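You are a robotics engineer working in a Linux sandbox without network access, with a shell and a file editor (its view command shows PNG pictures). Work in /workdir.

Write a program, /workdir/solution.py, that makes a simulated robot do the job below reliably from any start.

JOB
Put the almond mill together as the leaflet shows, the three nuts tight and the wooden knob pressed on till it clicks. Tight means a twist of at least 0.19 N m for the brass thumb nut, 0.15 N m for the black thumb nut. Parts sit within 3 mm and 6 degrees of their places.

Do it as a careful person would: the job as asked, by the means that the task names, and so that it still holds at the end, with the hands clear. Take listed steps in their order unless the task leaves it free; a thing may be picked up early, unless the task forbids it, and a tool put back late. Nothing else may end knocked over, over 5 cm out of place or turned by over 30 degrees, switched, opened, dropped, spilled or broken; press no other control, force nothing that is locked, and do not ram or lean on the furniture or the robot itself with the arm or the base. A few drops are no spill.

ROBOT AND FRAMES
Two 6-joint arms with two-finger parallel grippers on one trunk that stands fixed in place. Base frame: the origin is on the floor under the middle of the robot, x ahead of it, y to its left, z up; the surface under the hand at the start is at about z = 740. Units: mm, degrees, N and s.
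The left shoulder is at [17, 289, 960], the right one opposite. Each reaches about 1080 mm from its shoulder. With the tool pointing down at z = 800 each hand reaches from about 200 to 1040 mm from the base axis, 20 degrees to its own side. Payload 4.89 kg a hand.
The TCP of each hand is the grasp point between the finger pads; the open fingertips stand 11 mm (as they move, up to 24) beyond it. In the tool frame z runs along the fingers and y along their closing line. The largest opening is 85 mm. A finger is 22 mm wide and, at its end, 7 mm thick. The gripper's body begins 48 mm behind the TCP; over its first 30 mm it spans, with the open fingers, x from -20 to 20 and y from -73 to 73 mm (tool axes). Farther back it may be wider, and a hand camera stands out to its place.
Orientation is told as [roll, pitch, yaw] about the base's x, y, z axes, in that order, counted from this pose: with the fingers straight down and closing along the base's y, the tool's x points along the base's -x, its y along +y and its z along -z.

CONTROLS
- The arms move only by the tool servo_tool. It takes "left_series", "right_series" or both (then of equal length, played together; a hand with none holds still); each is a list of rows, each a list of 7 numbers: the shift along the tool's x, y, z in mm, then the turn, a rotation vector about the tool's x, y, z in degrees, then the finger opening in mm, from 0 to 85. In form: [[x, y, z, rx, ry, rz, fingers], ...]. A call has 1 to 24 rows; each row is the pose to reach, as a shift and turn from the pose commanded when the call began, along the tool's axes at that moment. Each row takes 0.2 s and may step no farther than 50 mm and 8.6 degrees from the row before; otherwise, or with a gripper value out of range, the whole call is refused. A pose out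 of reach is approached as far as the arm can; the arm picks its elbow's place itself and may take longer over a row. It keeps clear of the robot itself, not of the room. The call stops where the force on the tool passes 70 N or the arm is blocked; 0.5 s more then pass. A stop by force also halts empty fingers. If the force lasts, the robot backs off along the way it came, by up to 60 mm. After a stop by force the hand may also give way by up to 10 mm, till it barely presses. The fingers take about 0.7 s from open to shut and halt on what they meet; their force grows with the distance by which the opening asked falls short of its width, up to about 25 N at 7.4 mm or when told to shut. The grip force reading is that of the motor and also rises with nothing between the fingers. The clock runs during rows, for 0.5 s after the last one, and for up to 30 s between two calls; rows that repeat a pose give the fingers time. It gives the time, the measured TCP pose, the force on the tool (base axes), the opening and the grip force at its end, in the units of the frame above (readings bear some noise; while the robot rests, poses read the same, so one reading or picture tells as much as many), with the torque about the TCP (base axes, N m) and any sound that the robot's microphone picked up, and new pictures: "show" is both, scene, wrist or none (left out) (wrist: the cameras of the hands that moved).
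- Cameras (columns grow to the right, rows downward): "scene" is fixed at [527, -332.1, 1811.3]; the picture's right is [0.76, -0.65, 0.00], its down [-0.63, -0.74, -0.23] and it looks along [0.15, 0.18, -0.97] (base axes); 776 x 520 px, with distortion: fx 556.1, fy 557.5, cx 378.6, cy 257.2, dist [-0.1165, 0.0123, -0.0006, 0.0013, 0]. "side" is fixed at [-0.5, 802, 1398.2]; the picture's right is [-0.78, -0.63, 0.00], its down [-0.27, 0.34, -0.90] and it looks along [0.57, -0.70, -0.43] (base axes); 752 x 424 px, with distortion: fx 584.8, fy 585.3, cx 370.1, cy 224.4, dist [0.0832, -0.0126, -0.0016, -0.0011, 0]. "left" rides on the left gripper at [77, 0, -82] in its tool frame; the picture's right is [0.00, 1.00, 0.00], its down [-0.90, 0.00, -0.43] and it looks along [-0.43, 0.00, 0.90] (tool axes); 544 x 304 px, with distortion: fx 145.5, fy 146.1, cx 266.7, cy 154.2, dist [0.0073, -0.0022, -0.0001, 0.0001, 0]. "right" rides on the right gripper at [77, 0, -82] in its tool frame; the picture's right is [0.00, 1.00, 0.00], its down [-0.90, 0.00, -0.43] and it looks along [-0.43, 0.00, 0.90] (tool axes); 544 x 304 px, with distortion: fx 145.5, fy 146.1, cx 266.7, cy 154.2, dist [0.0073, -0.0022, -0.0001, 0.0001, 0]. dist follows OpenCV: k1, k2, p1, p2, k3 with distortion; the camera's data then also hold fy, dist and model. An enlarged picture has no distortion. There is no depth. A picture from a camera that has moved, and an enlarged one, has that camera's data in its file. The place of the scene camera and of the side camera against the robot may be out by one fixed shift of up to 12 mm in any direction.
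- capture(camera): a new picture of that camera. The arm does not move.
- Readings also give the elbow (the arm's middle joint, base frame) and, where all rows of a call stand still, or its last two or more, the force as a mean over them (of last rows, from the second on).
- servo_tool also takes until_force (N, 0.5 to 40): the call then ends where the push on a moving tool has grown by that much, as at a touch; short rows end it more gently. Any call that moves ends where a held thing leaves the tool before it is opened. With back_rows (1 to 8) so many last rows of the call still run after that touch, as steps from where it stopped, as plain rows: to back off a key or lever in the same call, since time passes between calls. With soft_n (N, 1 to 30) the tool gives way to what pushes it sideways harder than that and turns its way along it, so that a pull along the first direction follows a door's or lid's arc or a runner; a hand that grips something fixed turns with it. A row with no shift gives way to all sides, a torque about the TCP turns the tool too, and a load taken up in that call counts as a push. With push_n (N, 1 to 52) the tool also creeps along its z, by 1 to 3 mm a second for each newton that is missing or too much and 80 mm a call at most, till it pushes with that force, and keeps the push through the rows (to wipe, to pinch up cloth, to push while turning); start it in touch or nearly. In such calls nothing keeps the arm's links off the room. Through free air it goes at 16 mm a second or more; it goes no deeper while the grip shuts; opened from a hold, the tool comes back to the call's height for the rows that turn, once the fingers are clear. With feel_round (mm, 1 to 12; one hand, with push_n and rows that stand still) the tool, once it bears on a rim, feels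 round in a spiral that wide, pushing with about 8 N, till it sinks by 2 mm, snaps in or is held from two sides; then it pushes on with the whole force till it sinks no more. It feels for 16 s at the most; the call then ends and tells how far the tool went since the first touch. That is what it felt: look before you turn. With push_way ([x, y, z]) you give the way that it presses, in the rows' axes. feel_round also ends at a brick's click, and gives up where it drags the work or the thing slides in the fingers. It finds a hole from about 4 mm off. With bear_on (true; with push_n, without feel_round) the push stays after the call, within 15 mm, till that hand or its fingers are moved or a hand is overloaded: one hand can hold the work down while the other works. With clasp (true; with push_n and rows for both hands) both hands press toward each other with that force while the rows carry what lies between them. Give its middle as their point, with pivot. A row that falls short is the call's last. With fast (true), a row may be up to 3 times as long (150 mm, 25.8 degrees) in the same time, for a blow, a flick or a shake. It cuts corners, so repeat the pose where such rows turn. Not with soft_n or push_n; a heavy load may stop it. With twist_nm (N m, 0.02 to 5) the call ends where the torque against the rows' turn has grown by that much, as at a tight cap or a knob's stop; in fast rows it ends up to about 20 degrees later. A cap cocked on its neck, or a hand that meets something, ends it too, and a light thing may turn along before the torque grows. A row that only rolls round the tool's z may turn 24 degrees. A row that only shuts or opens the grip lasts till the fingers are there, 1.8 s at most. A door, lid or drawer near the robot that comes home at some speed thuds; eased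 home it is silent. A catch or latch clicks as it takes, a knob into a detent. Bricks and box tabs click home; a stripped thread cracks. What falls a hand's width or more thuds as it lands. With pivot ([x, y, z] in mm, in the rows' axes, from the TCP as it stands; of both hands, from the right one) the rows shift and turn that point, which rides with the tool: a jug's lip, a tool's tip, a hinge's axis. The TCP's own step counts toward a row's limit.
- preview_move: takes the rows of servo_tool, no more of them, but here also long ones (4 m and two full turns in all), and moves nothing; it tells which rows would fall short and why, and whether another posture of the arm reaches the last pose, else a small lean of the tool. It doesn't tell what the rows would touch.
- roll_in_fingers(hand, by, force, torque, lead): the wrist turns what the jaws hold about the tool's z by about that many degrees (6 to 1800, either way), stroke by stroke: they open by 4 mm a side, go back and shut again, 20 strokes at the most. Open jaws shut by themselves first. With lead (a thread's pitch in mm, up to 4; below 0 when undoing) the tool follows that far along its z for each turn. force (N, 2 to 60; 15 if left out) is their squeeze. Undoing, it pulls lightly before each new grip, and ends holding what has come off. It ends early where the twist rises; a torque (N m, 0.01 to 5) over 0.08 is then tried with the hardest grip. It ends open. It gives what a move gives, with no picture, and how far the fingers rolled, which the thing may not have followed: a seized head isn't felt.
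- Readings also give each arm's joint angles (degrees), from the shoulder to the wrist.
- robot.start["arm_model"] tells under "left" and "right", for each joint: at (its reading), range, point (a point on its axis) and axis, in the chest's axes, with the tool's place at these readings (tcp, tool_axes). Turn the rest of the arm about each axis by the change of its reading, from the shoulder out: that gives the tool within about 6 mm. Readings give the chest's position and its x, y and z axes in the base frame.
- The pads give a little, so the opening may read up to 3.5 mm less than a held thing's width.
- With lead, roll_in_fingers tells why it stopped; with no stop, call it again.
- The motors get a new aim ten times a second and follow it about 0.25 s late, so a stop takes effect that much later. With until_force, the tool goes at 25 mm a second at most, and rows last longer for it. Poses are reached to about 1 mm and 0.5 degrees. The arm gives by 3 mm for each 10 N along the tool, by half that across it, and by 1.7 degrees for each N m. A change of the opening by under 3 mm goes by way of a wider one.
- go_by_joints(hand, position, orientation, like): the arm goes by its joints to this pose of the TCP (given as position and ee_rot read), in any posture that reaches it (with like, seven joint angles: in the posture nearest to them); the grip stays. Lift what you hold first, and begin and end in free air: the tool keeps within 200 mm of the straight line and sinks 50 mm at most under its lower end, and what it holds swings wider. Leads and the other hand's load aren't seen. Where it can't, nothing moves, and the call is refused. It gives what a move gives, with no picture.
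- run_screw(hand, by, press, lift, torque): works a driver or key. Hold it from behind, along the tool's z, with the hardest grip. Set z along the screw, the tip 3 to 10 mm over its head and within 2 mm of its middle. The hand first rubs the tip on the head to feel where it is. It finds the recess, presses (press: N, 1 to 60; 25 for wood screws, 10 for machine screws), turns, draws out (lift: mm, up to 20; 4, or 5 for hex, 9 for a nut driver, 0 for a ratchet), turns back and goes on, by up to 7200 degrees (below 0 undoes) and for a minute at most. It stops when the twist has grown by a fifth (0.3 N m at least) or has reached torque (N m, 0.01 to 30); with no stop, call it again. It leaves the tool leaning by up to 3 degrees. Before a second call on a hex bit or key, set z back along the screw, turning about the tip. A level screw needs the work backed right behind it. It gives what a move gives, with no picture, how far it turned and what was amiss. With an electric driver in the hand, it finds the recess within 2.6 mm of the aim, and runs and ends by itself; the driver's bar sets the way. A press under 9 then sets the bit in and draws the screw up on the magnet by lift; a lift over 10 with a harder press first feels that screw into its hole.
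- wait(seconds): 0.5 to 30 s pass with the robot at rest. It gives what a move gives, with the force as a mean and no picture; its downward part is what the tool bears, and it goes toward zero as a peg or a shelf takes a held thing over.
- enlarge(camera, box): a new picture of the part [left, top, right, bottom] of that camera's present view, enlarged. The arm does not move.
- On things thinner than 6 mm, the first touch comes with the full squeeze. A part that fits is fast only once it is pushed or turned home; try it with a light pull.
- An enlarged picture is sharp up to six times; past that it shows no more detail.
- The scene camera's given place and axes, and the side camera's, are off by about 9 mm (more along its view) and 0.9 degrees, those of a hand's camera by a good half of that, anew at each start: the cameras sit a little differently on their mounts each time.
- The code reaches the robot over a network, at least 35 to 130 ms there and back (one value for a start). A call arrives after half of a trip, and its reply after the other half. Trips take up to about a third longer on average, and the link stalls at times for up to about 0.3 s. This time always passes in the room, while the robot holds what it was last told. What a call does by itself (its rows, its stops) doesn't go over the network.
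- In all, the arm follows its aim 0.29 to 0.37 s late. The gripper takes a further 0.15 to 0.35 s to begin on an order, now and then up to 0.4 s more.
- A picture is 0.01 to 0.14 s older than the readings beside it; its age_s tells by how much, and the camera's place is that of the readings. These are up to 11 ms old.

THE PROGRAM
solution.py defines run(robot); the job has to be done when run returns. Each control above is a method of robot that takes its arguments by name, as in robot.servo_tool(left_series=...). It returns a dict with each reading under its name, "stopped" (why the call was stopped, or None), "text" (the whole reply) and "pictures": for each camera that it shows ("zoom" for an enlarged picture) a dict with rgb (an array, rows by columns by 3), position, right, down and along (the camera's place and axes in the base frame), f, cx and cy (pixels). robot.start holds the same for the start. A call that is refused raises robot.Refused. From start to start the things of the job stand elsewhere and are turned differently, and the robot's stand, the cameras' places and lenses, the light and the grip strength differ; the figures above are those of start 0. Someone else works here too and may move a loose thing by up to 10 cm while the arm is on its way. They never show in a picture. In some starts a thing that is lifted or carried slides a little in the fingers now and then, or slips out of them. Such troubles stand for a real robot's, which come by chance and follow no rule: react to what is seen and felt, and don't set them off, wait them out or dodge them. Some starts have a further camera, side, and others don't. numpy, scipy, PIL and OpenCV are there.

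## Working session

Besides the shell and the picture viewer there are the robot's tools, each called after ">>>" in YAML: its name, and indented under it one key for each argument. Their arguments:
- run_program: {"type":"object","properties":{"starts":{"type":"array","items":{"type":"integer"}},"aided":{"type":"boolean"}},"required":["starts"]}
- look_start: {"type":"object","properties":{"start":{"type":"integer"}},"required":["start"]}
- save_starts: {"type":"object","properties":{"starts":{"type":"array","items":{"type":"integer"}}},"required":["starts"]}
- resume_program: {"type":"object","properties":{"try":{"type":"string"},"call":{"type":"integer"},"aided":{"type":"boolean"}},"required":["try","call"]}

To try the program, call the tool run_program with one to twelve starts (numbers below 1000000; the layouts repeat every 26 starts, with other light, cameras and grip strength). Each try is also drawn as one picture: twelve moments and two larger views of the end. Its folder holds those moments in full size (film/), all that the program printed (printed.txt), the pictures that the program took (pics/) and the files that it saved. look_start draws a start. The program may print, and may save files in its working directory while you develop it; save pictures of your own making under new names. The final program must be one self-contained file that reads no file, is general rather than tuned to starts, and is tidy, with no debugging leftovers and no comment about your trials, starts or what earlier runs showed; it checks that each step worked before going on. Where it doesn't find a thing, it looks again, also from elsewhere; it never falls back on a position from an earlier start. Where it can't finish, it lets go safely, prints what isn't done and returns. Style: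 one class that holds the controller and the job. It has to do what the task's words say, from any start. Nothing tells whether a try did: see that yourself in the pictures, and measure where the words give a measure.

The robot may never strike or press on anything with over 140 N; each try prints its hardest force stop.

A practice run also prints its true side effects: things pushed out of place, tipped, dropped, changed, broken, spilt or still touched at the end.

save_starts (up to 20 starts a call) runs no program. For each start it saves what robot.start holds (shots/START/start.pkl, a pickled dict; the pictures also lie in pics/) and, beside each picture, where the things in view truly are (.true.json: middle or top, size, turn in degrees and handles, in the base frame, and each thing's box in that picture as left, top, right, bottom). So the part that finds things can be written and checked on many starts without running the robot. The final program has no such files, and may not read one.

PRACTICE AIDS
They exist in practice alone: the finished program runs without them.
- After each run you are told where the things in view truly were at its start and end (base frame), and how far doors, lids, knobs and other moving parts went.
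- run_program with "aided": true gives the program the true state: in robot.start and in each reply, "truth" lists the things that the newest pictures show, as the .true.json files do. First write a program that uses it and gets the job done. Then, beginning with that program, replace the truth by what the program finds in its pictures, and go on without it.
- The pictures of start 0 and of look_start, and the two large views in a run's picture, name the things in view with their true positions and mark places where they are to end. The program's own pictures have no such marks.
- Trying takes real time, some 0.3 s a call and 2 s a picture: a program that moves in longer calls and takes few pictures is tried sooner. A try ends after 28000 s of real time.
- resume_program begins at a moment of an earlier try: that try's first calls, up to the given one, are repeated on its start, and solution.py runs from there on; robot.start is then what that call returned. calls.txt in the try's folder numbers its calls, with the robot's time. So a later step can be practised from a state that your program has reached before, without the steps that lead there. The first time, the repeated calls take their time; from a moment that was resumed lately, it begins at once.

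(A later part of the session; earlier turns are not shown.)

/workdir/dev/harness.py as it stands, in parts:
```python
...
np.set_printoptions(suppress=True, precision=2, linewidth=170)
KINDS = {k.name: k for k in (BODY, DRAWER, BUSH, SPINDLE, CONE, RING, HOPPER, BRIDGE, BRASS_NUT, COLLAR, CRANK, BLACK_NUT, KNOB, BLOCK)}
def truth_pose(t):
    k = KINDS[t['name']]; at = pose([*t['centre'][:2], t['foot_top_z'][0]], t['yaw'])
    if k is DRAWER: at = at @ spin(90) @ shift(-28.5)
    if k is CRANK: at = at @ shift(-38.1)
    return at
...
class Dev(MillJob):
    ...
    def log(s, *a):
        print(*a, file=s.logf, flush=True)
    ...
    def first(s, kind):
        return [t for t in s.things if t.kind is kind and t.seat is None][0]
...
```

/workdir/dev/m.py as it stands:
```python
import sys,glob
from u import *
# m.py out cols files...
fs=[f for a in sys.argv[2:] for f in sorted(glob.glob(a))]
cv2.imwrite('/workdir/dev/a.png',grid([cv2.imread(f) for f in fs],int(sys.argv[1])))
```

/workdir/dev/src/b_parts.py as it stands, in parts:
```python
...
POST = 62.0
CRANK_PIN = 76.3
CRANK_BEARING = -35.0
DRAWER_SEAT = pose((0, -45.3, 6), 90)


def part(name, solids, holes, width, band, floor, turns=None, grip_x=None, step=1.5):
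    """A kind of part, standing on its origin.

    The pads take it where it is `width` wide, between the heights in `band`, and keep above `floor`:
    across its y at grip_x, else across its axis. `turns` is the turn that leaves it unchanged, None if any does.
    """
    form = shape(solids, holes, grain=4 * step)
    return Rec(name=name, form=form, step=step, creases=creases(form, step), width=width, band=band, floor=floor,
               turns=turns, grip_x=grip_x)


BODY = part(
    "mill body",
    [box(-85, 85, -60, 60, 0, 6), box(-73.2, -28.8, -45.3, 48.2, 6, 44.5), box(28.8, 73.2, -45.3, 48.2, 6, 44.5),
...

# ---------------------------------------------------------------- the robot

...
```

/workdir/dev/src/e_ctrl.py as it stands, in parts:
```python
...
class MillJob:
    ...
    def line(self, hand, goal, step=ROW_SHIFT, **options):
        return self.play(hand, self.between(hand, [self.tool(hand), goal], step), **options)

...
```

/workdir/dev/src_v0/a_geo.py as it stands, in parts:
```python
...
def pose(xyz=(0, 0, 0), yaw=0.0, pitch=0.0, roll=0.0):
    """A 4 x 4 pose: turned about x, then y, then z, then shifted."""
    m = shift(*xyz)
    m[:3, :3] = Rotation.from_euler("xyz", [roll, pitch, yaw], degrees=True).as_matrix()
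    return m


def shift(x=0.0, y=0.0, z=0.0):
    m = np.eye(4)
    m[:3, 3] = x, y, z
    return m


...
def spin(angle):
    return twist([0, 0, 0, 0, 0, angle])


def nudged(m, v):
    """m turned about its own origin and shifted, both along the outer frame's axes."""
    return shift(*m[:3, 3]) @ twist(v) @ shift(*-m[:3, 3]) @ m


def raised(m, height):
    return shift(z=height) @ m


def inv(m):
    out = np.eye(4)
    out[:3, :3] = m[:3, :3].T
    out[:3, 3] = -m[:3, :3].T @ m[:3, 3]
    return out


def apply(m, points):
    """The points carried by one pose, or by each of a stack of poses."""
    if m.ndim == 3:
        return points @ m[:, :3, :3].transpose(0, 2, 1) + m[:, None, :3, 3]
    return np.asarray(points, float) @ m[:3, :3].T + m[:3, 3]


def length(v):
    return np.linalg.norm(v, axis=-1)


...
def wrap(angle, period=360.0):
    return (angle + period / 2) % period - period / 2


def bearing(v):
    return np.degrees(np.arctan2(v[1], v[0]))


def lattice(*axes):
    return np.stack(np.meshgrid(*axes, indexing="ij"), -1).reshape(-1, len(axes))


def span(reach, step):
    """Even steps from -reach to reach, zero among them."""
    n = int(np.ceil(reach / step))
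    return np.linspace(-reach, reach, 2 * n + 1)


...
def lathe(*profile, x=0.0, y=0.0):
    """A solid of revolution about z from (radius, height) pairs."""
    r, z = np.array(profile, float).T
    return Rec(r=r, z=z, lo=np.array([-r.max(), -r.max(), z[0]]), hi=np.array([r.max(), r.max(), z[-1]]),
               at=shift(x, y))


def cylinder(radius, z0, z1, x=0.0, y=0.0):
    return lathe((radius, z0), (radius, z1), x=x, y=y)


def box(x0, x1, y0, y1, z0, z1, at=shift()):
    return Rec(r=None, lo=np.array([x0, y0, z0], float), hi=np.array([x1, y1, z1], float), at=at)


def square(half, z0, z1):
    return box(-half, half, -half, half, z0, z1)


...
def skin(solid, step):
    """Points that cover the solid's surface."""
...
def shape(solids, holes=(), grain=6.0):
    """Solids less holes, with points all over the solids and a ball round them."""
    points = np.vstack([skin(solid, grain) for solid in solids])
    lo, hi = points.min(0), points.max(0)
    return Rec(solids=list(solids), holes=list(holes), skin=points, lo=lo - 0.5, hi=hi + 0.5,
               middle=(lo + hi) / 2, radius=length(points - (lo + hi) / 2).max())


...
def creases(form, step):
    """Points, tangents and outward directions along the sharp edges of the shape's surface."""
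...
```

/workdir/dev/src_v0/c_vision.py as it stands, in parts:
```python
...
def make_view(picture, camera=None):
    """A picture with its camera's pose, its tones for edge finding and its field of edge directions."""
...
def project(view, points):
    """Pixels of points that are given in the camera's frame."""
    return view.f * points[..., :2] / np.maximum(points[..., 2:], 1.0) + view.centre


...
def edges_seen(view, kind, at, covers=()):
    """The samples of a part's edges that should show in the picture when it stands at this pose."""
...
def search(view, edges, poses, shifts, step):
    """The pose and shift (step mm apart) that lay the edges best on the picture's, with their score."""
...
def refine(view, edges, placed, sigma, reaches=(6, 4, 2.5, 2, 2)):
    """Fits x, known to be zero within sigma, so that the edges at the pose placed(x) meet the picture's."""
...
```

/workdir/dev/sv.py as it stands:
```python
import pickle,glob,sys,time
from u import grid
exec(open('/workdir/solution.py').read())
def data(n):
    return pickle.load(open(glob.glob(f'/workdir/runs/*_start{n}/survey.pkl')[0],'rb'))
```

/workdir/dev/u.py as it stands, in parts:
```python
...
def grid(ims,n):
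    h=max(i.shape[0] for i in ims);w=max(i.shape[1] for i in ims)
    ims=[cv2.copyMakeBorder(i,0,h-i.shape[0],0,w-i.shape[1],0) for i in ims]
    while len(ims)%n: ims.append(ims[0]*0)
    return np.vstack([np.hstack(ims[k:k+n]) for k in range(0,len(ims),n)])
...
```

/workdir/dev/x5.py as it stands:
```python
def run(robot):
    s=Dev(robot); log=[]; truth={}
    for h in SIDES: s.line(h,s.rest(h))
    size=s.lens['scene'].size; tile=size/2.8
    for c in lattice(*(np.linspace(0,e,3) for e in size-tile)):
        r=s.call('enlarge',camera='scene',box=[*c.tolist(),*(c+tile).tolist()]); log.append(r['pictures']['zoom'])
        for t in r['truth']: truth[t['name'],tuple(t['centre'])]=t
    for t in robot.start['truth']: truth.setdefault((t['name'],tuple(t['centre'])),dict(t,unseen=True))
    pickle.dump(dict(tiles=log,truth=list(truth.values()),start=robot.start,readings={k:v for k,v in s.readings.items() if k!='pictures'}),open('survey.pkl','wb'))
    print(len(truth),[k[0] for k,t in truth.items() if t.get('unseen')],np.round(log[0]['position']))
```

View /workdir/dev/a.png

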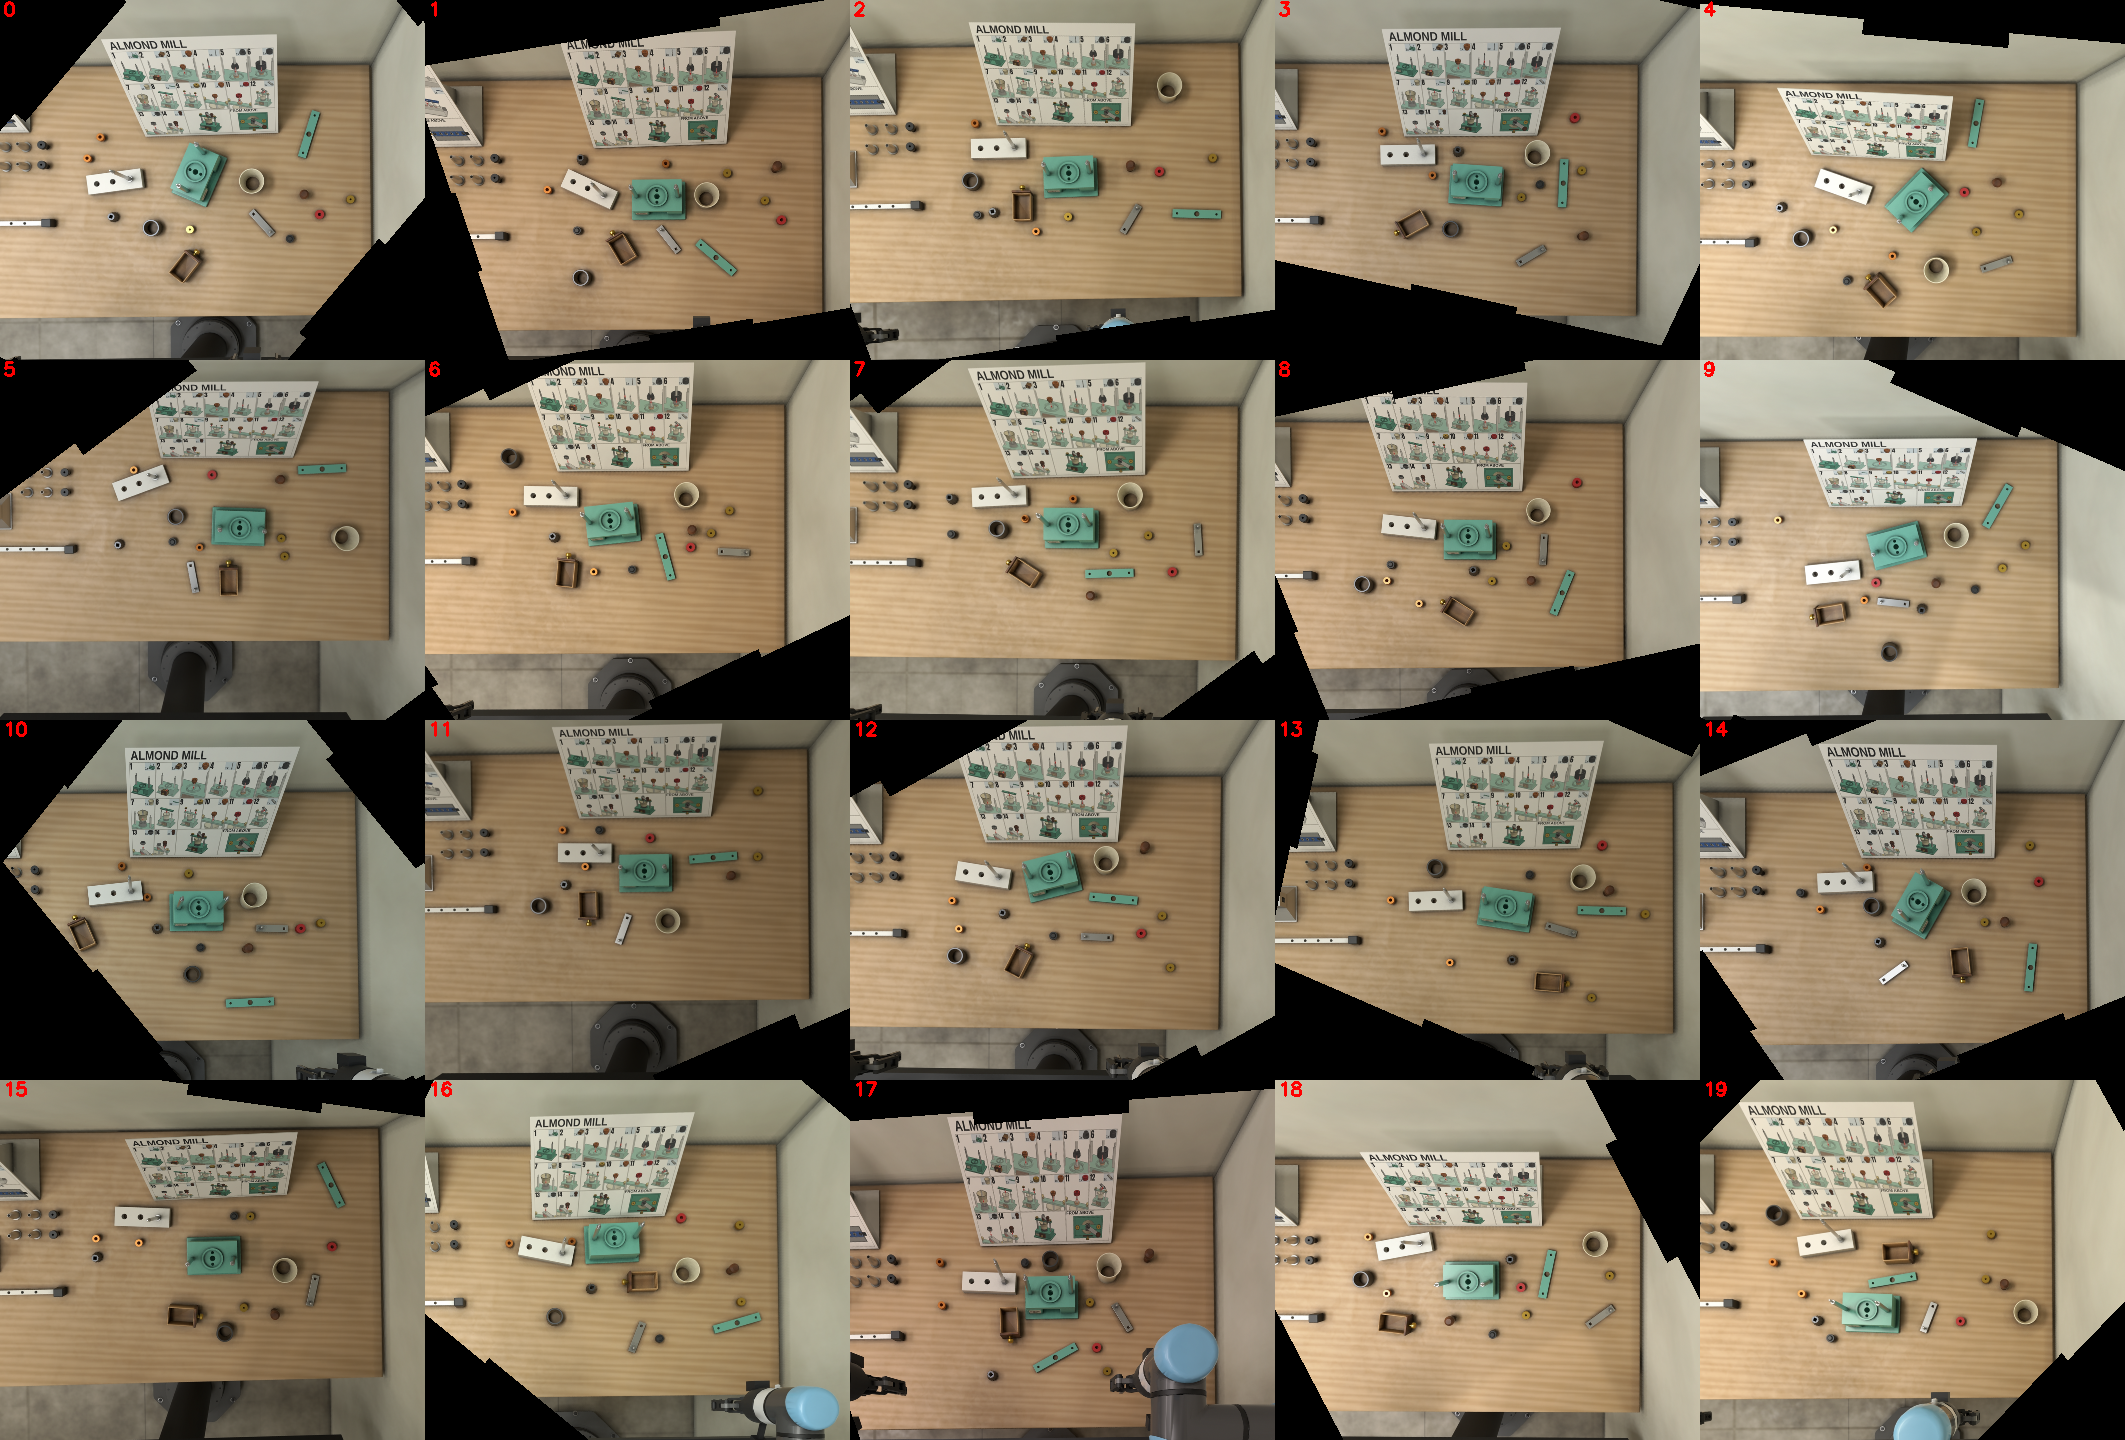

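```bash
cd /workdir/dev; cat > /tmp/t.py <<'E'
import sys;sys.path.insert(0,'/workdir/dev')
exec(open('/workdir/dev/sv.py').read())
def level(tiles,lo,hi,res=1.0,z=740):
    views=[Rec(rgb=np.float32(p['rgb']),f=p['f'],centre=np.array([p['cx'],p['cy']]),R=np.array([p['right'],p['down'],p['along']])) for p in tiles]
    eye=np.array(tiles[0]['position']);R=np.array([[0,-1,0],[-1,0,0],[0,0,-1.]]);f=(eye[2]-z)/res
    c=np.array([hi[1]-eye[1],hi[0]-eye[0]])/res;size=(int((hi[1]-lo[1])/res),int((hi[0]-lo[0])/res))
    K=lambda f,c:np.array([[f,0,c[0]],[0,f,c[1]],[0,0,1]])
    out=np.zeros((size[1],size[0],3),np.float32)
    for v in views:
        H=K(v.f,v.centre)@v.R@R.T@np.linalg.inv(K(f,c))
        m=cv2.warpPerspective(np.ones(v.rgb.shape[:2],np.float32),H,size,flags=cv2.INTER_LINEAR|cv2.WARP_INVERSE_MAP)>.999
        out[m]=cv2.warpPerspective(v.rgb,H,size,flags=cv2.INTER_LINEAR|cv2.WARP_INVERSE_MAP)[m]
    return dict(rgb=out,position=eye,right=R[0],down=R[1],along=R[2],f=f,cx=c[0],cy=c[1])
def crop(v,lo,hi):
    lo=np.clip(np.int32(lo),0,v.size-2);hi=np.clip(np.int32(hi),lo+2,v.size);w=np.s_[lo[1]:hi[1],lo[0]:hi[0]]
    return Rec(**{**vars(v),'rgb':v.rgb[w],'tone':v.tone[w],'field':v.field[w],'centre':v.centre-lo,'size':hi-lo})
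def feat(rgb):
    l=np.log(rgb+6);return np.dstack([l[...,0]-l[...,1],l[...,2]-l[...,1],l[...,1]])
D={};tiles={};res=[]
for n in range(20):
    d=data(n);t0=time.time();v=make_view(level(d['tiles'],(200,-800),(1350,560),.8));t1=time.time()-t0
    F=feat(cv2.GaussianBlur(v.rgb,(0,0),1));w=np.median(F[600:1200:5,300:1300:5].reshape(-1,3),0)
    off=None;errs=[]
    for t in sorted(d['truth'],key=lambda t:t['name']!='mill body'):
        if t['name'] not in KINDS: continue
        k=KINDS[t['name']];at=truth_pose(t);r=40 if off is None else 18
        if t['tilt']>90: at=at@pose((0,0,17),roll=180)
        at0=at if off is None else shift(*off)@at
        px=project(v,apply(inv(v.camera)@at0,k.form.skin));c=crop(v,px.min(0)-60,px.max(0)+60)
        at1,sc=search(c,edges_seen(c,k,at0),[nudged(at0,[0,0,0,0,0,a]) for a in span(2,1)],lattice(span(r,1),span(r,1),[0]),1)
        f=refine(c,edges_seen(c,k,at1),lambda x:nudged(at1,[*x[:3],0,0,x[3]]),[2,2,.1,2],(3,2,2))
        if off is None: off=(f.pose-at)[:3,3];b=(off,bearing(f.pose[:3,0])-t['yaw'])
        else: errs.append(length((f.pose-at0)[:2,3]))
        px=project(v,apply(inv(v.camera)@f.pose,k.form.skin));m=np.zeros(v.rgb.shape[:2],np.uint8);cv2.fillConvexPoly(m,cv2.convexHull(np.int32(px.round())),1);m=cv2.erode(m,np.ones((3,3)))
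        D.setdefault(k.name,[]).append([*np.median(F[m>0],0)-w,sc,f.support])
        mid=np.int32((px.min(0)+px.max(0))/2)
        if k.form.radius<45: tiles.setdefault(k.name,[]).append(v.rgb[max(mid[1]-45,0):mid[1]+45,mid[0]-45:mid[0]+45,::-1].astype(np.uint8))
    print(n,'wood',w,'body off',b[0],round(b[1],1),'resid',np.round(sorted(errs)[-3:],1),round(t1,2))
for k,v in D.items():
    v=np.array(v);print(k.ljust(16),*[np.percentile(v[:,i],[0,50,100]) for i in range(5)])
rows=[]
for k,v in tiles.items(): v=v[:20];rows+=v+[v[0]*0]*(20-len(v))
cv2.imwrite('/workdir/dev/a.png',grid(rows,20))
E
python3 /tmp/t.py
```

```text
0 wood [ 0.14 -0.23  5.08] body off [-3.17 16.31  0.  ] 0.8 resid [4.3 4.6 5.1] 1.16
1 wood [ 0.19 -0.29  4.97] body off [  2.38 -16.39   0.  ] 0.6 resid [3.8 4.  4.3] 1.07
2 wood [ 0.16 -0.28  5.04] body off [3.79 7.52 0.  ] 1.2 resid [ 9.4  9.8 10.4] 1.06
3 wood [ 0.16 -0.25  4.91] body off [-1.77 -4.71  0.01] 0.3 resid [2.9 3.1 3.5] 0.97
4 wood [ 0.14 -0.24  5.14] body off [-13.45   2.88   0.  ] 0.1 resid [6.7 6.9 7.4] 1.04
5 wood [ 0.15 -0.25  4.95] body off [ 4.84  4.82 -0.  ] -0.0 resid [1.6 1.9 2. ] 1.12
6 wood [ 0.18 -0.3   5.04] body off [11.3  -4.36 -0.  ] 0.1 resid [4.2 4.4 4.9] 1.45
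7 wood [ 0.16 -0.27  5.08] body off [  3.33 -28.14   0.  ] 0.1 resid [3.9 4.7 5.5] 1.99
8 wood [ 0.18 -0.28  4.95] body off [12.56 21.16 -0.  ] -1.9 resid [ 5.7  9.1 10.9] 1.49
9 wood [ 0.13 -0.22  5.13] body off [-0.31  4.64 -0.  ] 0.8 resid [3.1 3.6 4.7] 1.47
10 wood [ 0.14 -0.27  4.84] body off [-18.94   4.57  -0.01] 0.7 resid [3.1 3.2 3.9] 1.27
11 wood [ 0.18 -0.3   4.79] body off [  5.11 -23.74  -0.  ] 0.8 resid [5.2 5.6 6.2] 1.45
12 wood [ 0.17 -0.28  4.95] body off [ 20.26 -26.04   0.  ] 0.1 resid [3.3 4.2 4.4] 1.42
13 wood [ 0.16 -0.29  4.91] body off [  1.12 -19.85  -0.  ] 0.6 resid [3.  3.3 3.8] 1.31
14 wood [ 0.16 -0.25  4.93] body off [-25.17  13.3    0.  ] 0.6 resid [5.7 5.9 7.1] 1.17
15 wood [ 0.18 -0.3   4.82] body off [-6.74 31.02 -0.  ] 1.3 resid [7.9 8.  8.7] 1.36
16 wood [ 0.15 -0.31  5.01] body off [-2.64 21.6   0.  ] 0.4 resid [4.  4.1 4.7] 1.21
17 wood [ 0.22 -0.27  4.82] body off [ -9.58 -12.64  -0.  ] 1.0 resid [ 6.   9.3 10.7] 1.39
18 wood [ 0.17 -0.25  5.12] body off [ -1.64 -10.56   0.  ] 0.3 resid [5.3 6.1 6.6] 1.33
19 wood [ 0.18 -0.3   5.07] body off [-12.61  17.19  -0.  ] 0.2 resid [4.3 4.5 5.1] 1.98
mill body        [-0.62 -0.58 -0.42] [0.11 0.13 0.16] [-0.04 -0.01  0.15] [0.38 0.47 0.56] [0.58 0.76 0.9 ]
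flour drawer     [0.04 0.07 0.11] [-0.11 -0.05  0.02] [-0.64 -0.55 -0.36] [0.43 0.52 0.57] [0.63 0.81 0.9 ]
bronze bush      [-0.12  0.27  0.33] [-0.47 -0.39  0.03] [-0.69 -0.03  0.36] [0.51 0.6  0.71] [0.67 0.91 1.  ]
mill spindle     [-0.16 -0.14 -0.11] [0.15 0.18 0.21] [-0.15 -0.03  0.07] [0.25 0.3  0.41] [0.48 0.75 0.86]
grinding cone    [-0.1  -0.04 -0.01] [0.04 0.08 0.16] [-1.01 -0.93 -0.78] [0.45 0.51 0.63] [0.72 0.85 0.93]
grinding ring    [-0.05 -0.02  0.01] [-0.    0.07  0.12] [-1.09 -0.84 -0.52] [0.51 0.59 0.67] [0.75 0.88 0.94]
mill hopper      [-0.11 -0.07 -0.05] [-0.02  0.03  0.08] [-0.32 -0.21 -0.01] [0.55 0.64 0.72] [0.63 0.94 1.  ]
mill bridge      [-0.62 -0.59 -0.51] [0.07 0.11 0.14] [-0.14  0.05  0.18] [0.57 0.65 0.71] [0.77 0.9  1.  ]
red collar       [0.65 0.92 0.97] [0.2  0.22 0.25] [-1.12 -1.   -0.6 ] [0.58 0.61 0.67] [0.84 0.94 0.99]
mill crank       [-0.17 -0.15 -0.14] [0.14 0.18 0.26] [-0.21 -0.12  0.58] [0.47 0.55 0.72] [0.7  0.87 0.96]
brass thumb nut  [-0.14  0.06  0.07] [-0.73 -0.67 -0.16] [-0.45 -0.3   0.47] [0.52 0.56 0.62] [0.55 0.93 0.99]
black thumb nut  [-0.19 -0.16 -0.15] [0.2  0.23 0.25] [-1.02 -0.79 -0.51] [0.42 0.57 0.63] [0.84 0.95 0.99]
wooden knob      [0.14 0.2  0.21] [-0.11 -0.08 -0.05] [-0.97 -0.87 -0.78] [0.42 0.49 0.63] [0.84 0.94 0.98]
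parts block      [-0.17 -0.15 -0.13] [0.2  0.21 0.23] [0.38 0.41 0.49] [0.4  0.45 0.58] [0.55 0.65 0.81]
```

View /workdir/dev/a.png

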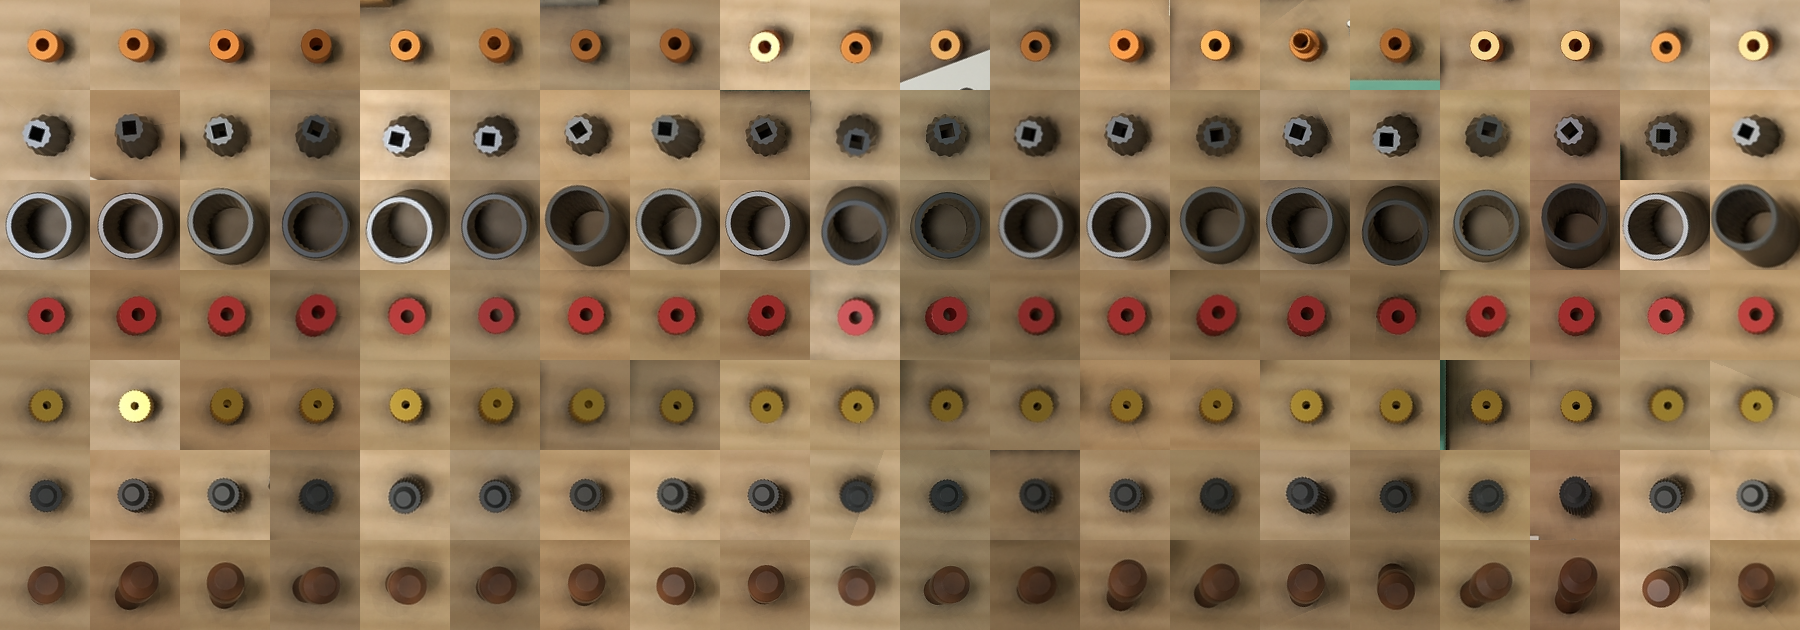

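```bash
cd /workdir/dev; python3 - <<'E'
p='src/b_parts.py'; s=open(p).read()
a=s.index('def part('); b=s.index('# ---------------------------------------------------------------- the robot')
s=s[:a]+'''def part(name, solids, holes, tints, width, band, floor, rests=(0, 90, 180), turns=None, grip_x=None, step=1.5):
    """A kind of part, standing on its origin.

    The pads take it where it is `width` wide, between the heights in `band`, and keep above `floor`:
    across its y at grip_x, else across its axis. It can lie tipped about its y by the angles in `rests`.
    `turns` is the turn that leaves it unchanged, None if any does.
    """
    form = shape(solids, holes, grain=4 * step)
    tipped = [pose(pitch=angle) for angle in rests]
    return Rec(name=name, form=form, step=step, creases=creases(form, step), tints=np.array(tints), width=width,
               band=band, floor=floor, rests=[raised(at, -apply(at, form.skin)[:, 2].min()) for at in tipped],
               turns=turns, grip_x=grip_x)


# Colours, as tints against the bench's wood.
GREEN, RED, BROWN, CREAM = (-0.56, 0.12, 0.0), (0.85, 0.22, -0.9), (0.18, -0.08, -0.87), (-0.07, 0.03, -0.15)
WHITE, STEEL, BLACK, IRON = (-0.15, 0.21, 0.42), (-0.15, 0.18, -0.1), (-0.16, 0.23, -0.8), (-0.04, 0.08, -0.85)
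BRASS, BRONZE, BOXWOOD = (0.06, -0.67, -0.25), (0.28, -0.4, -0.2), (0.07, -0.05, -0.55)
BRASS_GLINTS, BRONZE_GLINTS = [(-0.05, -0.45, 0.3), (-0.14, -0.15, 0.45)], [(0.1, -0.25, 0.3), (-0.1, 0.0, 0.4)]

BODY = part(
    "mill body",
    [box(-85, 85, -60, 60, 0, 6), box(-73.2, -28.8, -45.3, 48.2, 6, 44.5), box(28.8, 73.2, -45.3, 48.2, 6, 44.5),
     box(-28.8, 28.8, 42, 48.2, 6, 44.5), box(-75, 75, -45.1, 51.1, 44.5, 55.5), cylinder(32, 55.5, 61),
     *(cylinder(6.4, 55.5, 144, x) for x in (-POST, POST)),
     *(lathe((2.9, 144), (2.9, 162), (2, 163), x=x) for x in (-POST, POST))],
    [lathe((26.6, 55.5), (26.6, 59.5), (27.2, 61), (27.2, 80)), cylinder(8.05, 44, 55.5),
     *(cylinder(4.25, 44, 55.5, y=y) for y in (-17.5, 17.5))],
    [GREEN], width=64, band=(57, 61), floor=56.7, rests=[0], turns=360, step=3)
DRAWER = part(
    "flour drawer",
    [box(0, 83.3, -27.8, 27.8, 0, 33.3), box(-4.9, 0, -29.5, 29.5, 0, 40),
     box(-26.2, -16, -7, 7, 13.8, 27.8), box(-16, -4.9, -4, 4, 16.8, 24.8)], [box(3, 81, -25.4, 25.4, 3, 33.3)],
    [BOXWOOD, BROWN], width=55.6, band=(10, 32), floor=9, rests=(0, 90, 175.4), turns=360, grip_x=14.5, step=2.5)
BUSH = part("bronze bush", [cylinder(7.4, 0, 8), cylinder(11.8, 8, 17)], [lathe((6, 0), (5.3, 1), (5.3, 17))],
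            [BRONZE, *BRONZE_GLINTS], width=23.6, band=(9, 17), floor=10.5)
SPINDLE = part(
    "mill spindle",
    [lathe((4, 0), (5, 1.5), (5, 15)), cylinder(9, 15, 19.2), square(5.04, 19.2, 37.3), cylinder(4.95, 37.3, 123.2),
     square(3.45, 123.2, 130.3), cylinder(2.7, 130.3, 143)], [],
    [STEEL, WHITE, IRON], width=9.9, band=(92, 122), floor=85, rests=[92.9], turns=90)
CONE = part("grinding cone", [lathe((15.5, 0), (15.5, 5), (10.9, 22))], [square(5.4, 0, 22)],
            [IRON, STEEL], width=32, band=(0, 5), floor=1.3, rests=(0, 105, 180), turns=90)
RING = part("grinding ring", [cylinder(26.05, 0, 30)], [lathe((19.1, 0), (21.5, 30))],
            [IRON, STEEL], width=52.1, band=(14, 30), floor=12, step=2)
HOPPER = part("mill hopper", [lathe((29.8, 0), (29.8, 28), (38.3, 53))],
              [cylinder(26.7, 0, 8), lathe((22.1, 8), (35.7, 53))],
              [CREAM], width=76.6, band=(50, 53), floor=38, rests=(0, 81, 180), step=2.5)
BRIDGE = part("mill bridge", [box(-76, 76, -13, 13, 0, 8)],
              [cylinder(8.25, 0, 8), *(cylinder(3.7, 0, 8, x) for x in (-POST, POST))],
              [GREEN], width=26, band=(0, 8), floor=1.5, rests=[0], turns=180, grip_x=0, step=2.5)
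BRASS_NUT = part("brass thumb nut", [cylinder(7.5, 0, 3.8), cylinder(12.9, 3.8, 14)], [cylinder(2.95, 0, 14)],
                 [BRASS, *BRASS_GLINTS], width=25.8, band=(4, 14), floor=4)
COLLAR = part("red collar", [cylinder(14.05, 0, 12)], [cylinder(5.3, 0, 12)],
              [RED], width=28.4, band=(0, 12), floor=2, rests=(0, 90))
CRANK = part("mill crank", [box(-11.9, 88.2, -11, 11, 0, 7.4), cylinder(4, 7.4, 24, CRANK_PIN)], [square(3.95, 0, 7.4)],
             [STEEL, WHITE], width=22, band=(0, 7.4), floor=1.5, rests=(0, 190.7), turns=360, grip_x=8, step=2)
BLACK_NUT = part("black thumb nut", [cylinder(7.9, 0, 4.8), cylinder(12.4, 4.8, 16), lathe((9, 16), (5.8, 19))],
                 [cylinder(2.9, 0, 13)], [BLACK], width=25.6, band=(5, 16), floor=4.5)
KNOB = part("wooden knob", [lathe((11.45, 0), (11.45, 17), (14.5, 24), (14.5, 32.8), (8.5, 39))],
            [cylinder(4.2, 0, 17)], [BROWN], width=29, band=(24, 33), floor=15, rests=(0, 84, 180))
BLOCK = part("parts block", [box(-85, 85, -30, 30, 0, 20)], [cylinder(6, 5, 20, x) for x in BLOCK_HOLES],
             [WHITE], width=60, band=(0, 20), floor=2, rests=[0], turns=180, grip_x=0, step=3)
LEAFLET = part("leaflet", [box(0, 1, -213, 213, 0, 305, pose(pitch=30))], [],
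               [WHITE], width=0, band=None, floor=0, rests=[0], turns=360, step=6)
KIT = [BODY, BLOCK, DRAWER, BUSH, BUSH, SPINDLE, CONE, RING, HOPPER, BRIDGE, BRASS_NUT, BRASS_NUT, COLLAR, CRANK,
       BLACK_NUT, KNOB]

'''+s[b:]
s=s.replace("DRAWER_SEAT = pose((0, -45.3, 6), 90)\n","DRAWER_SEAT = pose((0, -45.3, 6), 90)\nBLOCK_HOLES = (-50, 0, 50)\n")
open(p,'w').write(s)
E
cat > src/d_survey.py <<'E'
# ---------------------------------------------------------------- the bench from above

MAP_GRAIN = 0.8
STRAIGHT_DOWN = pose(yaw=-90, roll=180)


def make_map(views, lo, hi, level):
    """Joins views from one place into one that looks straight down on the plane z = level, between two corners."""
    def lens(f, centre):
        return np.array([[f, 0, centre[0]], [0, f, centre[1]], [0, 0, 1]])

    eye = views[0].camera[:3, 3]
    f, centre = (eye[2] - level) / MAP_GRAIN, (np.array(hi) - eye[:2])[::-1] / MAP_GRAIN
    size = tuple(int(n) for n in (np.array(hi) - lo)[::-1] / MAP_GRAIN)
    rgb, known = np.zeros((*size[::-1], 3), np.float32), np.zeros(size[::-1], bool)
    for view in views:
        warp = lens(view.f, view.centre) @ (inv(view.camera) @ STRAIGHT_DOWN)[:3, :3] @ np.linalg.inv(lens(f, centre))
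        tile = cv2.warpPerspective(np.dstack([view.rgb, np.ones_like(view.rgb[..., 0])]), warp, size,
                                   flags=cv2.INTER_LINEAR | cv2.WARP_INVERSE_MAP)
        covered = tile[..., 3] > 0.999
        rgb[covered], known = tile[covered, :3], known | covered
    chart = make_view(dict(rgb=rgb, f=f, cx=centre[0], cy=centre[1]), shift(*eye) @ STRAIGHT_DOWN)
    chart.level, chart.known = level, known
    return chart


def on_level(chart, pixels):
    """The points of the bench under these pixels of a map."""
    offsets = (np.asarray(pixels, float) - chart.centre) * MAP_GRAIN
    return apply(chart.camera, np.insert(offsets, 2, chart.f * MAP_GRAIN, axis=-1))


def outline(view, points):
    """The corners of the convex outline of these points in the view."""
    return cv2.convexHull(project(view, apply(inv(view.camera), points)).astype(np.float32))[:, 0]


def fill(image, corners, value, rim=0):
    corners = np.rint(np.clip(corners, -9000, 9000)).astype(np.int32)
    cv2.fillConvexPoly(image, corners, value)
    if rim:
        cv2.polylines(image, [corners], True, value, int(2 * rim))
    return image


def crop(view, lo, hi):
    lo = np.clip(lo, 0, view.size - 2).astype(int)
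    hi = np.clip(hi, lo + 2, view.size).astype(int)
    cut = {name: image[lo[1]:hi[1], lo[0]:hi[0]] for name, image in vars(view).items()
           if isinstance(image, np.ndarray) and image.shape[:2] == view.rgb.shape[:2]}
    return Rec(**{**vars(view), **cut, "centre": view.centre - lo, "size": hi - lo})


def mark_wood(chart):
    """Gives the map each pixel's tint against the wood near it, the bench's outline, and `marks`:
    1 where something lies on the bench, -1 on bare wood, 0 elsewhere."""
    def spread(image):
        small = cv2.GaussianBlur(cv2.resize(image, None, fx=0.1, fy=0.1, interpolation=cv2.INTER_AREA), (0, 0), 4)
        return cv2.resize(small, tuple(int(n) for n in chart.size))

    red, green, blue = np.moveaxis(np.log(cv2.GaussianBlur(chart.rgb, (0, 0), 1.2) + 6), -1, 0)
    tint = np.dstack([red - green, blue - green, green])
    wood = (abs(tint - [0.2, -0.3, 5]) < [0.17, 0.17, 0.7]).all(-1)
    usual = np.median(tint[wood][::50], axis=0) if wood.any() else np.zeros(3, np.float32)
    weight = (abs(tint - usual) < [0.06, 0.07, 0.4]).all(-1).astype(np.float32)
    chart.tint = tint - (spread(tint * weight[..., None]) + 0.02 * usual) / (spread(weight)[..., None] + 0.02)
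    wood = (length(chart.tint[..., :2]) < 0.065) & (abs(chart.tint[..., 2] + 0.1) < 0.4)
    wood = cv2.morphologyEx(wood.astype(np.uint8), cv2.MORPH_OPEN, np.ones((5, 5)))
    borders = cv2.findContours(wood, cv2.RETR_EXTERNAL, cv2.CHAIN_APPROX_SIMPLE)[0]
    largest = max(borders, key=cv2.contourArea, default=np.zeros((3, 1, 2), np.int32))
    chart.bench = cv2.convexHull(largest)[:, 0]
    on_bench = fill(np.zeros_like(wood), chart.bench, 1) & chart.known
    chart.marks = cv2.erode(on_bench, np.ones((13, 13))) * (1 - 2 * wood.astype(np.float32))


def wall_pose(chart, heading):
    """The pose, with x pointing into it, of the wall that bounds the bench on the side toward heading."""
    def side(angle):
        along = apply(spin(-angle), corners)
        far = along[:, 0].max()
        return np.ptp(along[along[:, 0] > far - 4, 1]) - abs(angle - heading), angle, far

    corners = on_level(chart, chart.bench)
    _, angle, far = max(side(angle) for angle in heading + span(5, 0.25))
    return spin(angle) @ shift(far, 0, chart.level)


def blobs(chart):
    """The outlines of what lies on the bench and is not yet accounted for, the largest first."""
    marked = cv2.morphologyEx((chart.marks > 0).astype(np.uint8), cv2.MORPH_OPEN, np.ones((5, 5)))
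    borders = cv2.findContours(marked, cv2.RETR_EXTERNAL, cv2.CHAIN_APPROX_SIMPLE)[0]
    return sorted((b[:, 0] for b in borders if cv2.contourArea(b) * MAP_GRAIN ** 2 > 140),
                  key=cv2.contourArea, reverse=True)


def best_cover(chart, kind, at):
    """Shifts the part to where its outline holds most marks and has most wood round it. Returns worth and pose."""
    corners = outline(chart, apply(at, kind.form.skin)) / 3
    corner = np.floor(corners.min(0)) - 4
    blank = np.zeros((np.ceil(corners.max(0) - corner).astype(int) + 4)[::-1], np.float32)
    inner = fill(blank.copy(), corners - corner, 1)
    ring = fill(blank, corners - corner, 1, 3) - inner
    pad = np.array(inner.shape) // 2
    marks = np.pad(cv2.blur(chart.marks, (3, 3))[::3, ::3], np.c_[pad + 1, pad + 1])
    _, worth, _, where = cv2.minMaxLoc(cv2.matchTemplate(marks, inner / inner.sum() - ring / ring.sum() / 2, cv2.TM_CCORR))
    right, down = 3 * MAP_GRAIN * (where - corner - pad[::-1] - 1) * (1 - kind.form.middle[2] / (chart.f * MAP_GRAIN))
    return worth, shift(-down, -right) @ at


def turned(kind, at, angle):
    """The pose turned on the bench about the part's middle."""
    middle = apply(at, kind.form.middle)
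    return shift(*middle) @ spin(angle) @ shift(*-middle) @ at


def looks_round(kind, at):
    return kind.turns is None and abs(at[2, 2]) > 0.99


def lay_on(chart, kind, at, turn, covers=()):
    """The pose near this one at which the part's edges meet the map's best, and their score."""
    corners = outline(chart, apply(at, kind.form.skin))
    view = crop(chart, corners.min(0) - 25, corners.max(0) + 25)
    turn_step = np.degrees(1.0 / kind.form.radius)
    for reach, turn, step in ((9, turn, 1.5), (1.5, min(turn, 2 * turn_step), 0.5)):
        poses = [turned(kind, at, angle) for angle in span(turn, turn_step * step)]
        edges = edges_seen(view, kind, at, [(form, at @ seat, 1.0) for form, seat in covers])
        at, score = search(view, edges, poses, lattice(span(reach, step), span(reach, step), [0]), step)
    return at, score


def colour_miss(kind, tint):
    return length((kind.tints - tint[..., None, :]) / [0.16, 0.2, 0.7]).min(-1)


def recognise(chart, blob, kind, covers):
    """The likeliest pose of a part of this kind among the marks of the blob, with its worth."""
    view = crop(chart, blob.min(0) - 20, blob.max(0) + 20)
    view.marks = np.where(cv2.drawContours(np.zeros(view.marks.shape), [blob - np.rint(chart.centre - view.centre).astype(int)],
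                                           0, 1, -1), 1, np.minimum(view.marks, 0)).astype(np.float32)
    best = Rec(worth=0.0)
    like = ((colour_miss(kind, view.tint[::3, ::3]) < 1) & (view.marks[::3, ::3] > 0)).sum() * (3 * MAP_GRAIN) ** 2
    if like < 0.12 * np.prod(np.sort(kind.form.hi - kind.form.lo)[:2]):
        return best
    for rest in kind.rests:
        if best.worth > SURE_WORTH and rest[2, 2] > -0.99:
            continue
        middle = shift(*on_level(chart, blob.mean(0)) - apply(rest, kind.form.middle) * [1, 1, 0]) @ rest
        whole = 15 if looks_round(kind, rest) else (kind.turns if abs(rest[2, 2]) > 0.99 else 360)
        guesses = [best_cover(view, kind, turned(kind, middle, angle)) for angle in np.arange(0, whole, 15 if whole <= 90 else 10)]
        guesses.sort(key=lambda guess: -guess[0])
        for cover, at in guesses[:6 if whole == 90 else 3]:
            if cover < max(0.7, guesses[0][0] - 0.2):
                break
            at, score = lay_on(chart, kind, at, 0 if whole == 15 else 7, covers)
            within = fill(np.zeros(view.marks.shape), outline(view, apply(at, kind.form.skin)), 1) > 0
            miss = colour_miss(kind, np.median(view.tint[within], axis=0)) if within.any() else 9
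            worth = score + 0.3 * (cover - 1.2) - 0.12 * miss ** 2 - 0.04 * (rest is not kind.rests[0])
            if worth > best.worth:
                best = Rec(kind=kind, pose=at, worth=worth, score=score, cover=cover, miss=miss)
    return best


def strike_out(chart, form, at, rim=4.0):
    """Takes the marks of a known shape off the map."""
    for solid in form.solids:
        area = fill(np.zeros(chart.marks.shape, np.uint8), outline(chart, apply(at, skin(solid, 8))), 1, rim / MAP_GRAIN)
        chart.marks[(area > 0) & (chart.marks > 0)] = 0


def find_leaflet(chart):
    at = pose((900, -130, chart.level))
    corners = outline(chart, lattice((600, 1300), (-550, 300), [chart.level]))
    view = crop(chart, corners.min(0), corners.max(0))
    for _ in range(3):
        at = best_cover(view, LEAFLET, at)[1]
    return lay_on(chart, LEAFLET, at, 6)


SURE_WORTH, LEAST_WORTH = 0.42, 0.2


def find_parts(chart, wanted, built):
    """Finds parts of the wanted kinds on the map, the surest first. `built` lists what the body carries."""
    found, wanted, tried = [], list(wanted), {}
    while wanted:
        sightings = []
        for blob, kind in product(blobs(chart), {id(kind): kind for kind in wanted}.values()):
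            key = blob.tobytes(), kind.name
            if key not in tried:
                tried[key] = recognise(chart, blob, kind, built if kind is BODY else ())
            sightings.append(tried[key])
        sightings = [s for s in sightings if s.worth > LEAST_WORTH]
        if not sightings:
            break
        new = [max(sightings, key=lambda s: s.worth + s.kind.form.radius / 400)]
        if new[0].kind is BLOCK and any(kind is SPINDLE for kind in wanted):
            holes = [new[0].pose @ shift(x, 0, 5) for x in BLOCK_HOLES]
            at, score = max((lay_on(chart, SPINDLE, at, 0, [(BLOCK.form, inv(at) @ new[0].pose)]) for at in holes),
                            key=lambda fit: fit[1])
            if score > 0.16:
                new.append(Rec(kind=SPINDLE, pose=at, worth=score))
        for sighting in new:
            for form, seat in [(sighting.kind.form, shift()), *(built if sighting.kind is BODY else ())]:
                strike_out(chart, form, sighting.pose @ seat)
            wanted.pop([kind is sighting.kind for kind in wanted].index(True))
        found += new
    return found


E
sed -i 's/KNOB, BLOCK)}/KNOB, BLOCK, LEAFLET)}/' harness.py
./mk.sh x5.py; cat > t2.py <<'E'
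import sys;sys.path.insert(0,'/workdir/dev')
exec(open('/workdir/dev/sv.py').read())
ims=[]
for n in map(int,sys.argv[1:]):
    d=data(n);t0=time.time()
    ch=make_map([make_view(p) for p in d['tiles']],(250,-800),(1350,560),740);mark_wood(ch);t1=time.time()-t0
    lf,sc=find_leaflet(ch);m0=ch.marks.copy();strike_out(ch,LEAFLET.form,lf,8)
    F=find_parts(ch,KIT,[])
    T=[t for t in d['truth'] if t['name'] in KINDS and t['name']!='leaflet'];b=[f for f in F if f.kind is BODY];off=b[0].pose[:3,3]-truth_pose([t for t in T if t['name']=='mill body'][0])[:3,3] if b else 0
    out=[]
    for f in F:
        c=[t for t in T if t['name']==f.kind.name]
        if not c: continue
        t=min(c,key=lambda t:length(truth_pose(t)[:2,3]-f.pose[:2,3]));e=length((truth_pose(t)[:3,3]+off-f.pose[:3,3])[:2]);dy=wrap(bearing(f.pose[:3,0])-bearing(truth_pose(t)[:3,0]),f.kind.turns or 1)
        if e>12 or (abs(dy)>5 and f.kind is not SPINDLE) or f.pose[2,2]<.99 or f.worth<.33 and f.kind is not SPINDLE: out.append(f"{f.kind.name} e{e:.0f} dy{dy:.0f} up{f.pose[2,2]:.1f} w{f.worth:.2f} s{getattr(f,'score',0):.2f} c{getattr(f,'cover',0):.2f} m{getattr(f,'miss',0):.2f}")
    print(n,f'{t1:.1f} {time.time()-t0:.1f}s',len(F),'leaf',(lf[:3,3]-off).round(),round(bearing(lf[:3,0]),1),round(sc,2),'missing',[k.name for k in KIT if sum(f.kind is k for f in F)<sum(q is k for q in KIT)],out,flush=True)
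    im=ch.rgb[...,::-1].astype(np.uint8).copy();im[m0>0,0]=160;im[ch.marks>0]=(255,0,255)
    for f in F+[Rec(kind=LEAFLET,pose=lf)]: cv2.polylines(im,[np.int32(outline(ch,apply(f.pose,f.kind.form.skin)))],True,(0,255,255),2)
    for h in(0,-90):
        w=wall_pose(ch,h);q=project(ch,apply(inv(ch.camera)@w,[[0,-1500,0],[0,1500,0]]));cv2.line(im,*map(tuple,np.int32(q).tolist()),(0,0,255),2)
    cv2.imwrite(f'/tmp/sv{n:02d}.png',cv2.resize(im,None,fx=.36,fy=.36,interpolation=cv2.INTER_AREA))
E
(python3 t2.py 0 7 16 >/tmp/o1 2>&1 & python3 t2.py 10 17 9 >/tmp/o2 2>&1; wait); cat /tmp/o1 /tmp/o2; python3 m.py 3 '/tmp/sv*.png'
```

```text
0 2.7 21.8s 16 leaf [ 872. -133.  740.] 1.1 0.58 missing [] []
7 2.4 24.0s 16 leaf [ 925. -141.  740.] 2.1 0.64 missing [] ['bronze bush e1 dy0 up-1.0 w0.54 s0.58 c1.36 m0.60']
16 1.9 17.8s 16 leaf [862. -15. 740.] 1.8 0.52 missing [] []
10 2.6 18.3s 16 leaf [879. -73. 740.] 0.4 0.53 missing [] []
17 2.1 27.9s 16 leaf [788. -49. 740.] 2.6 0.38 missing [] ['grinding cone e7 dy7 up1.0 w0.61 s0.60 c1.35 m0.46']
9 2.1 20.2s 15 leaf [832. -68. 740.] 0.4 0.52 missing ['red collar'] []
```

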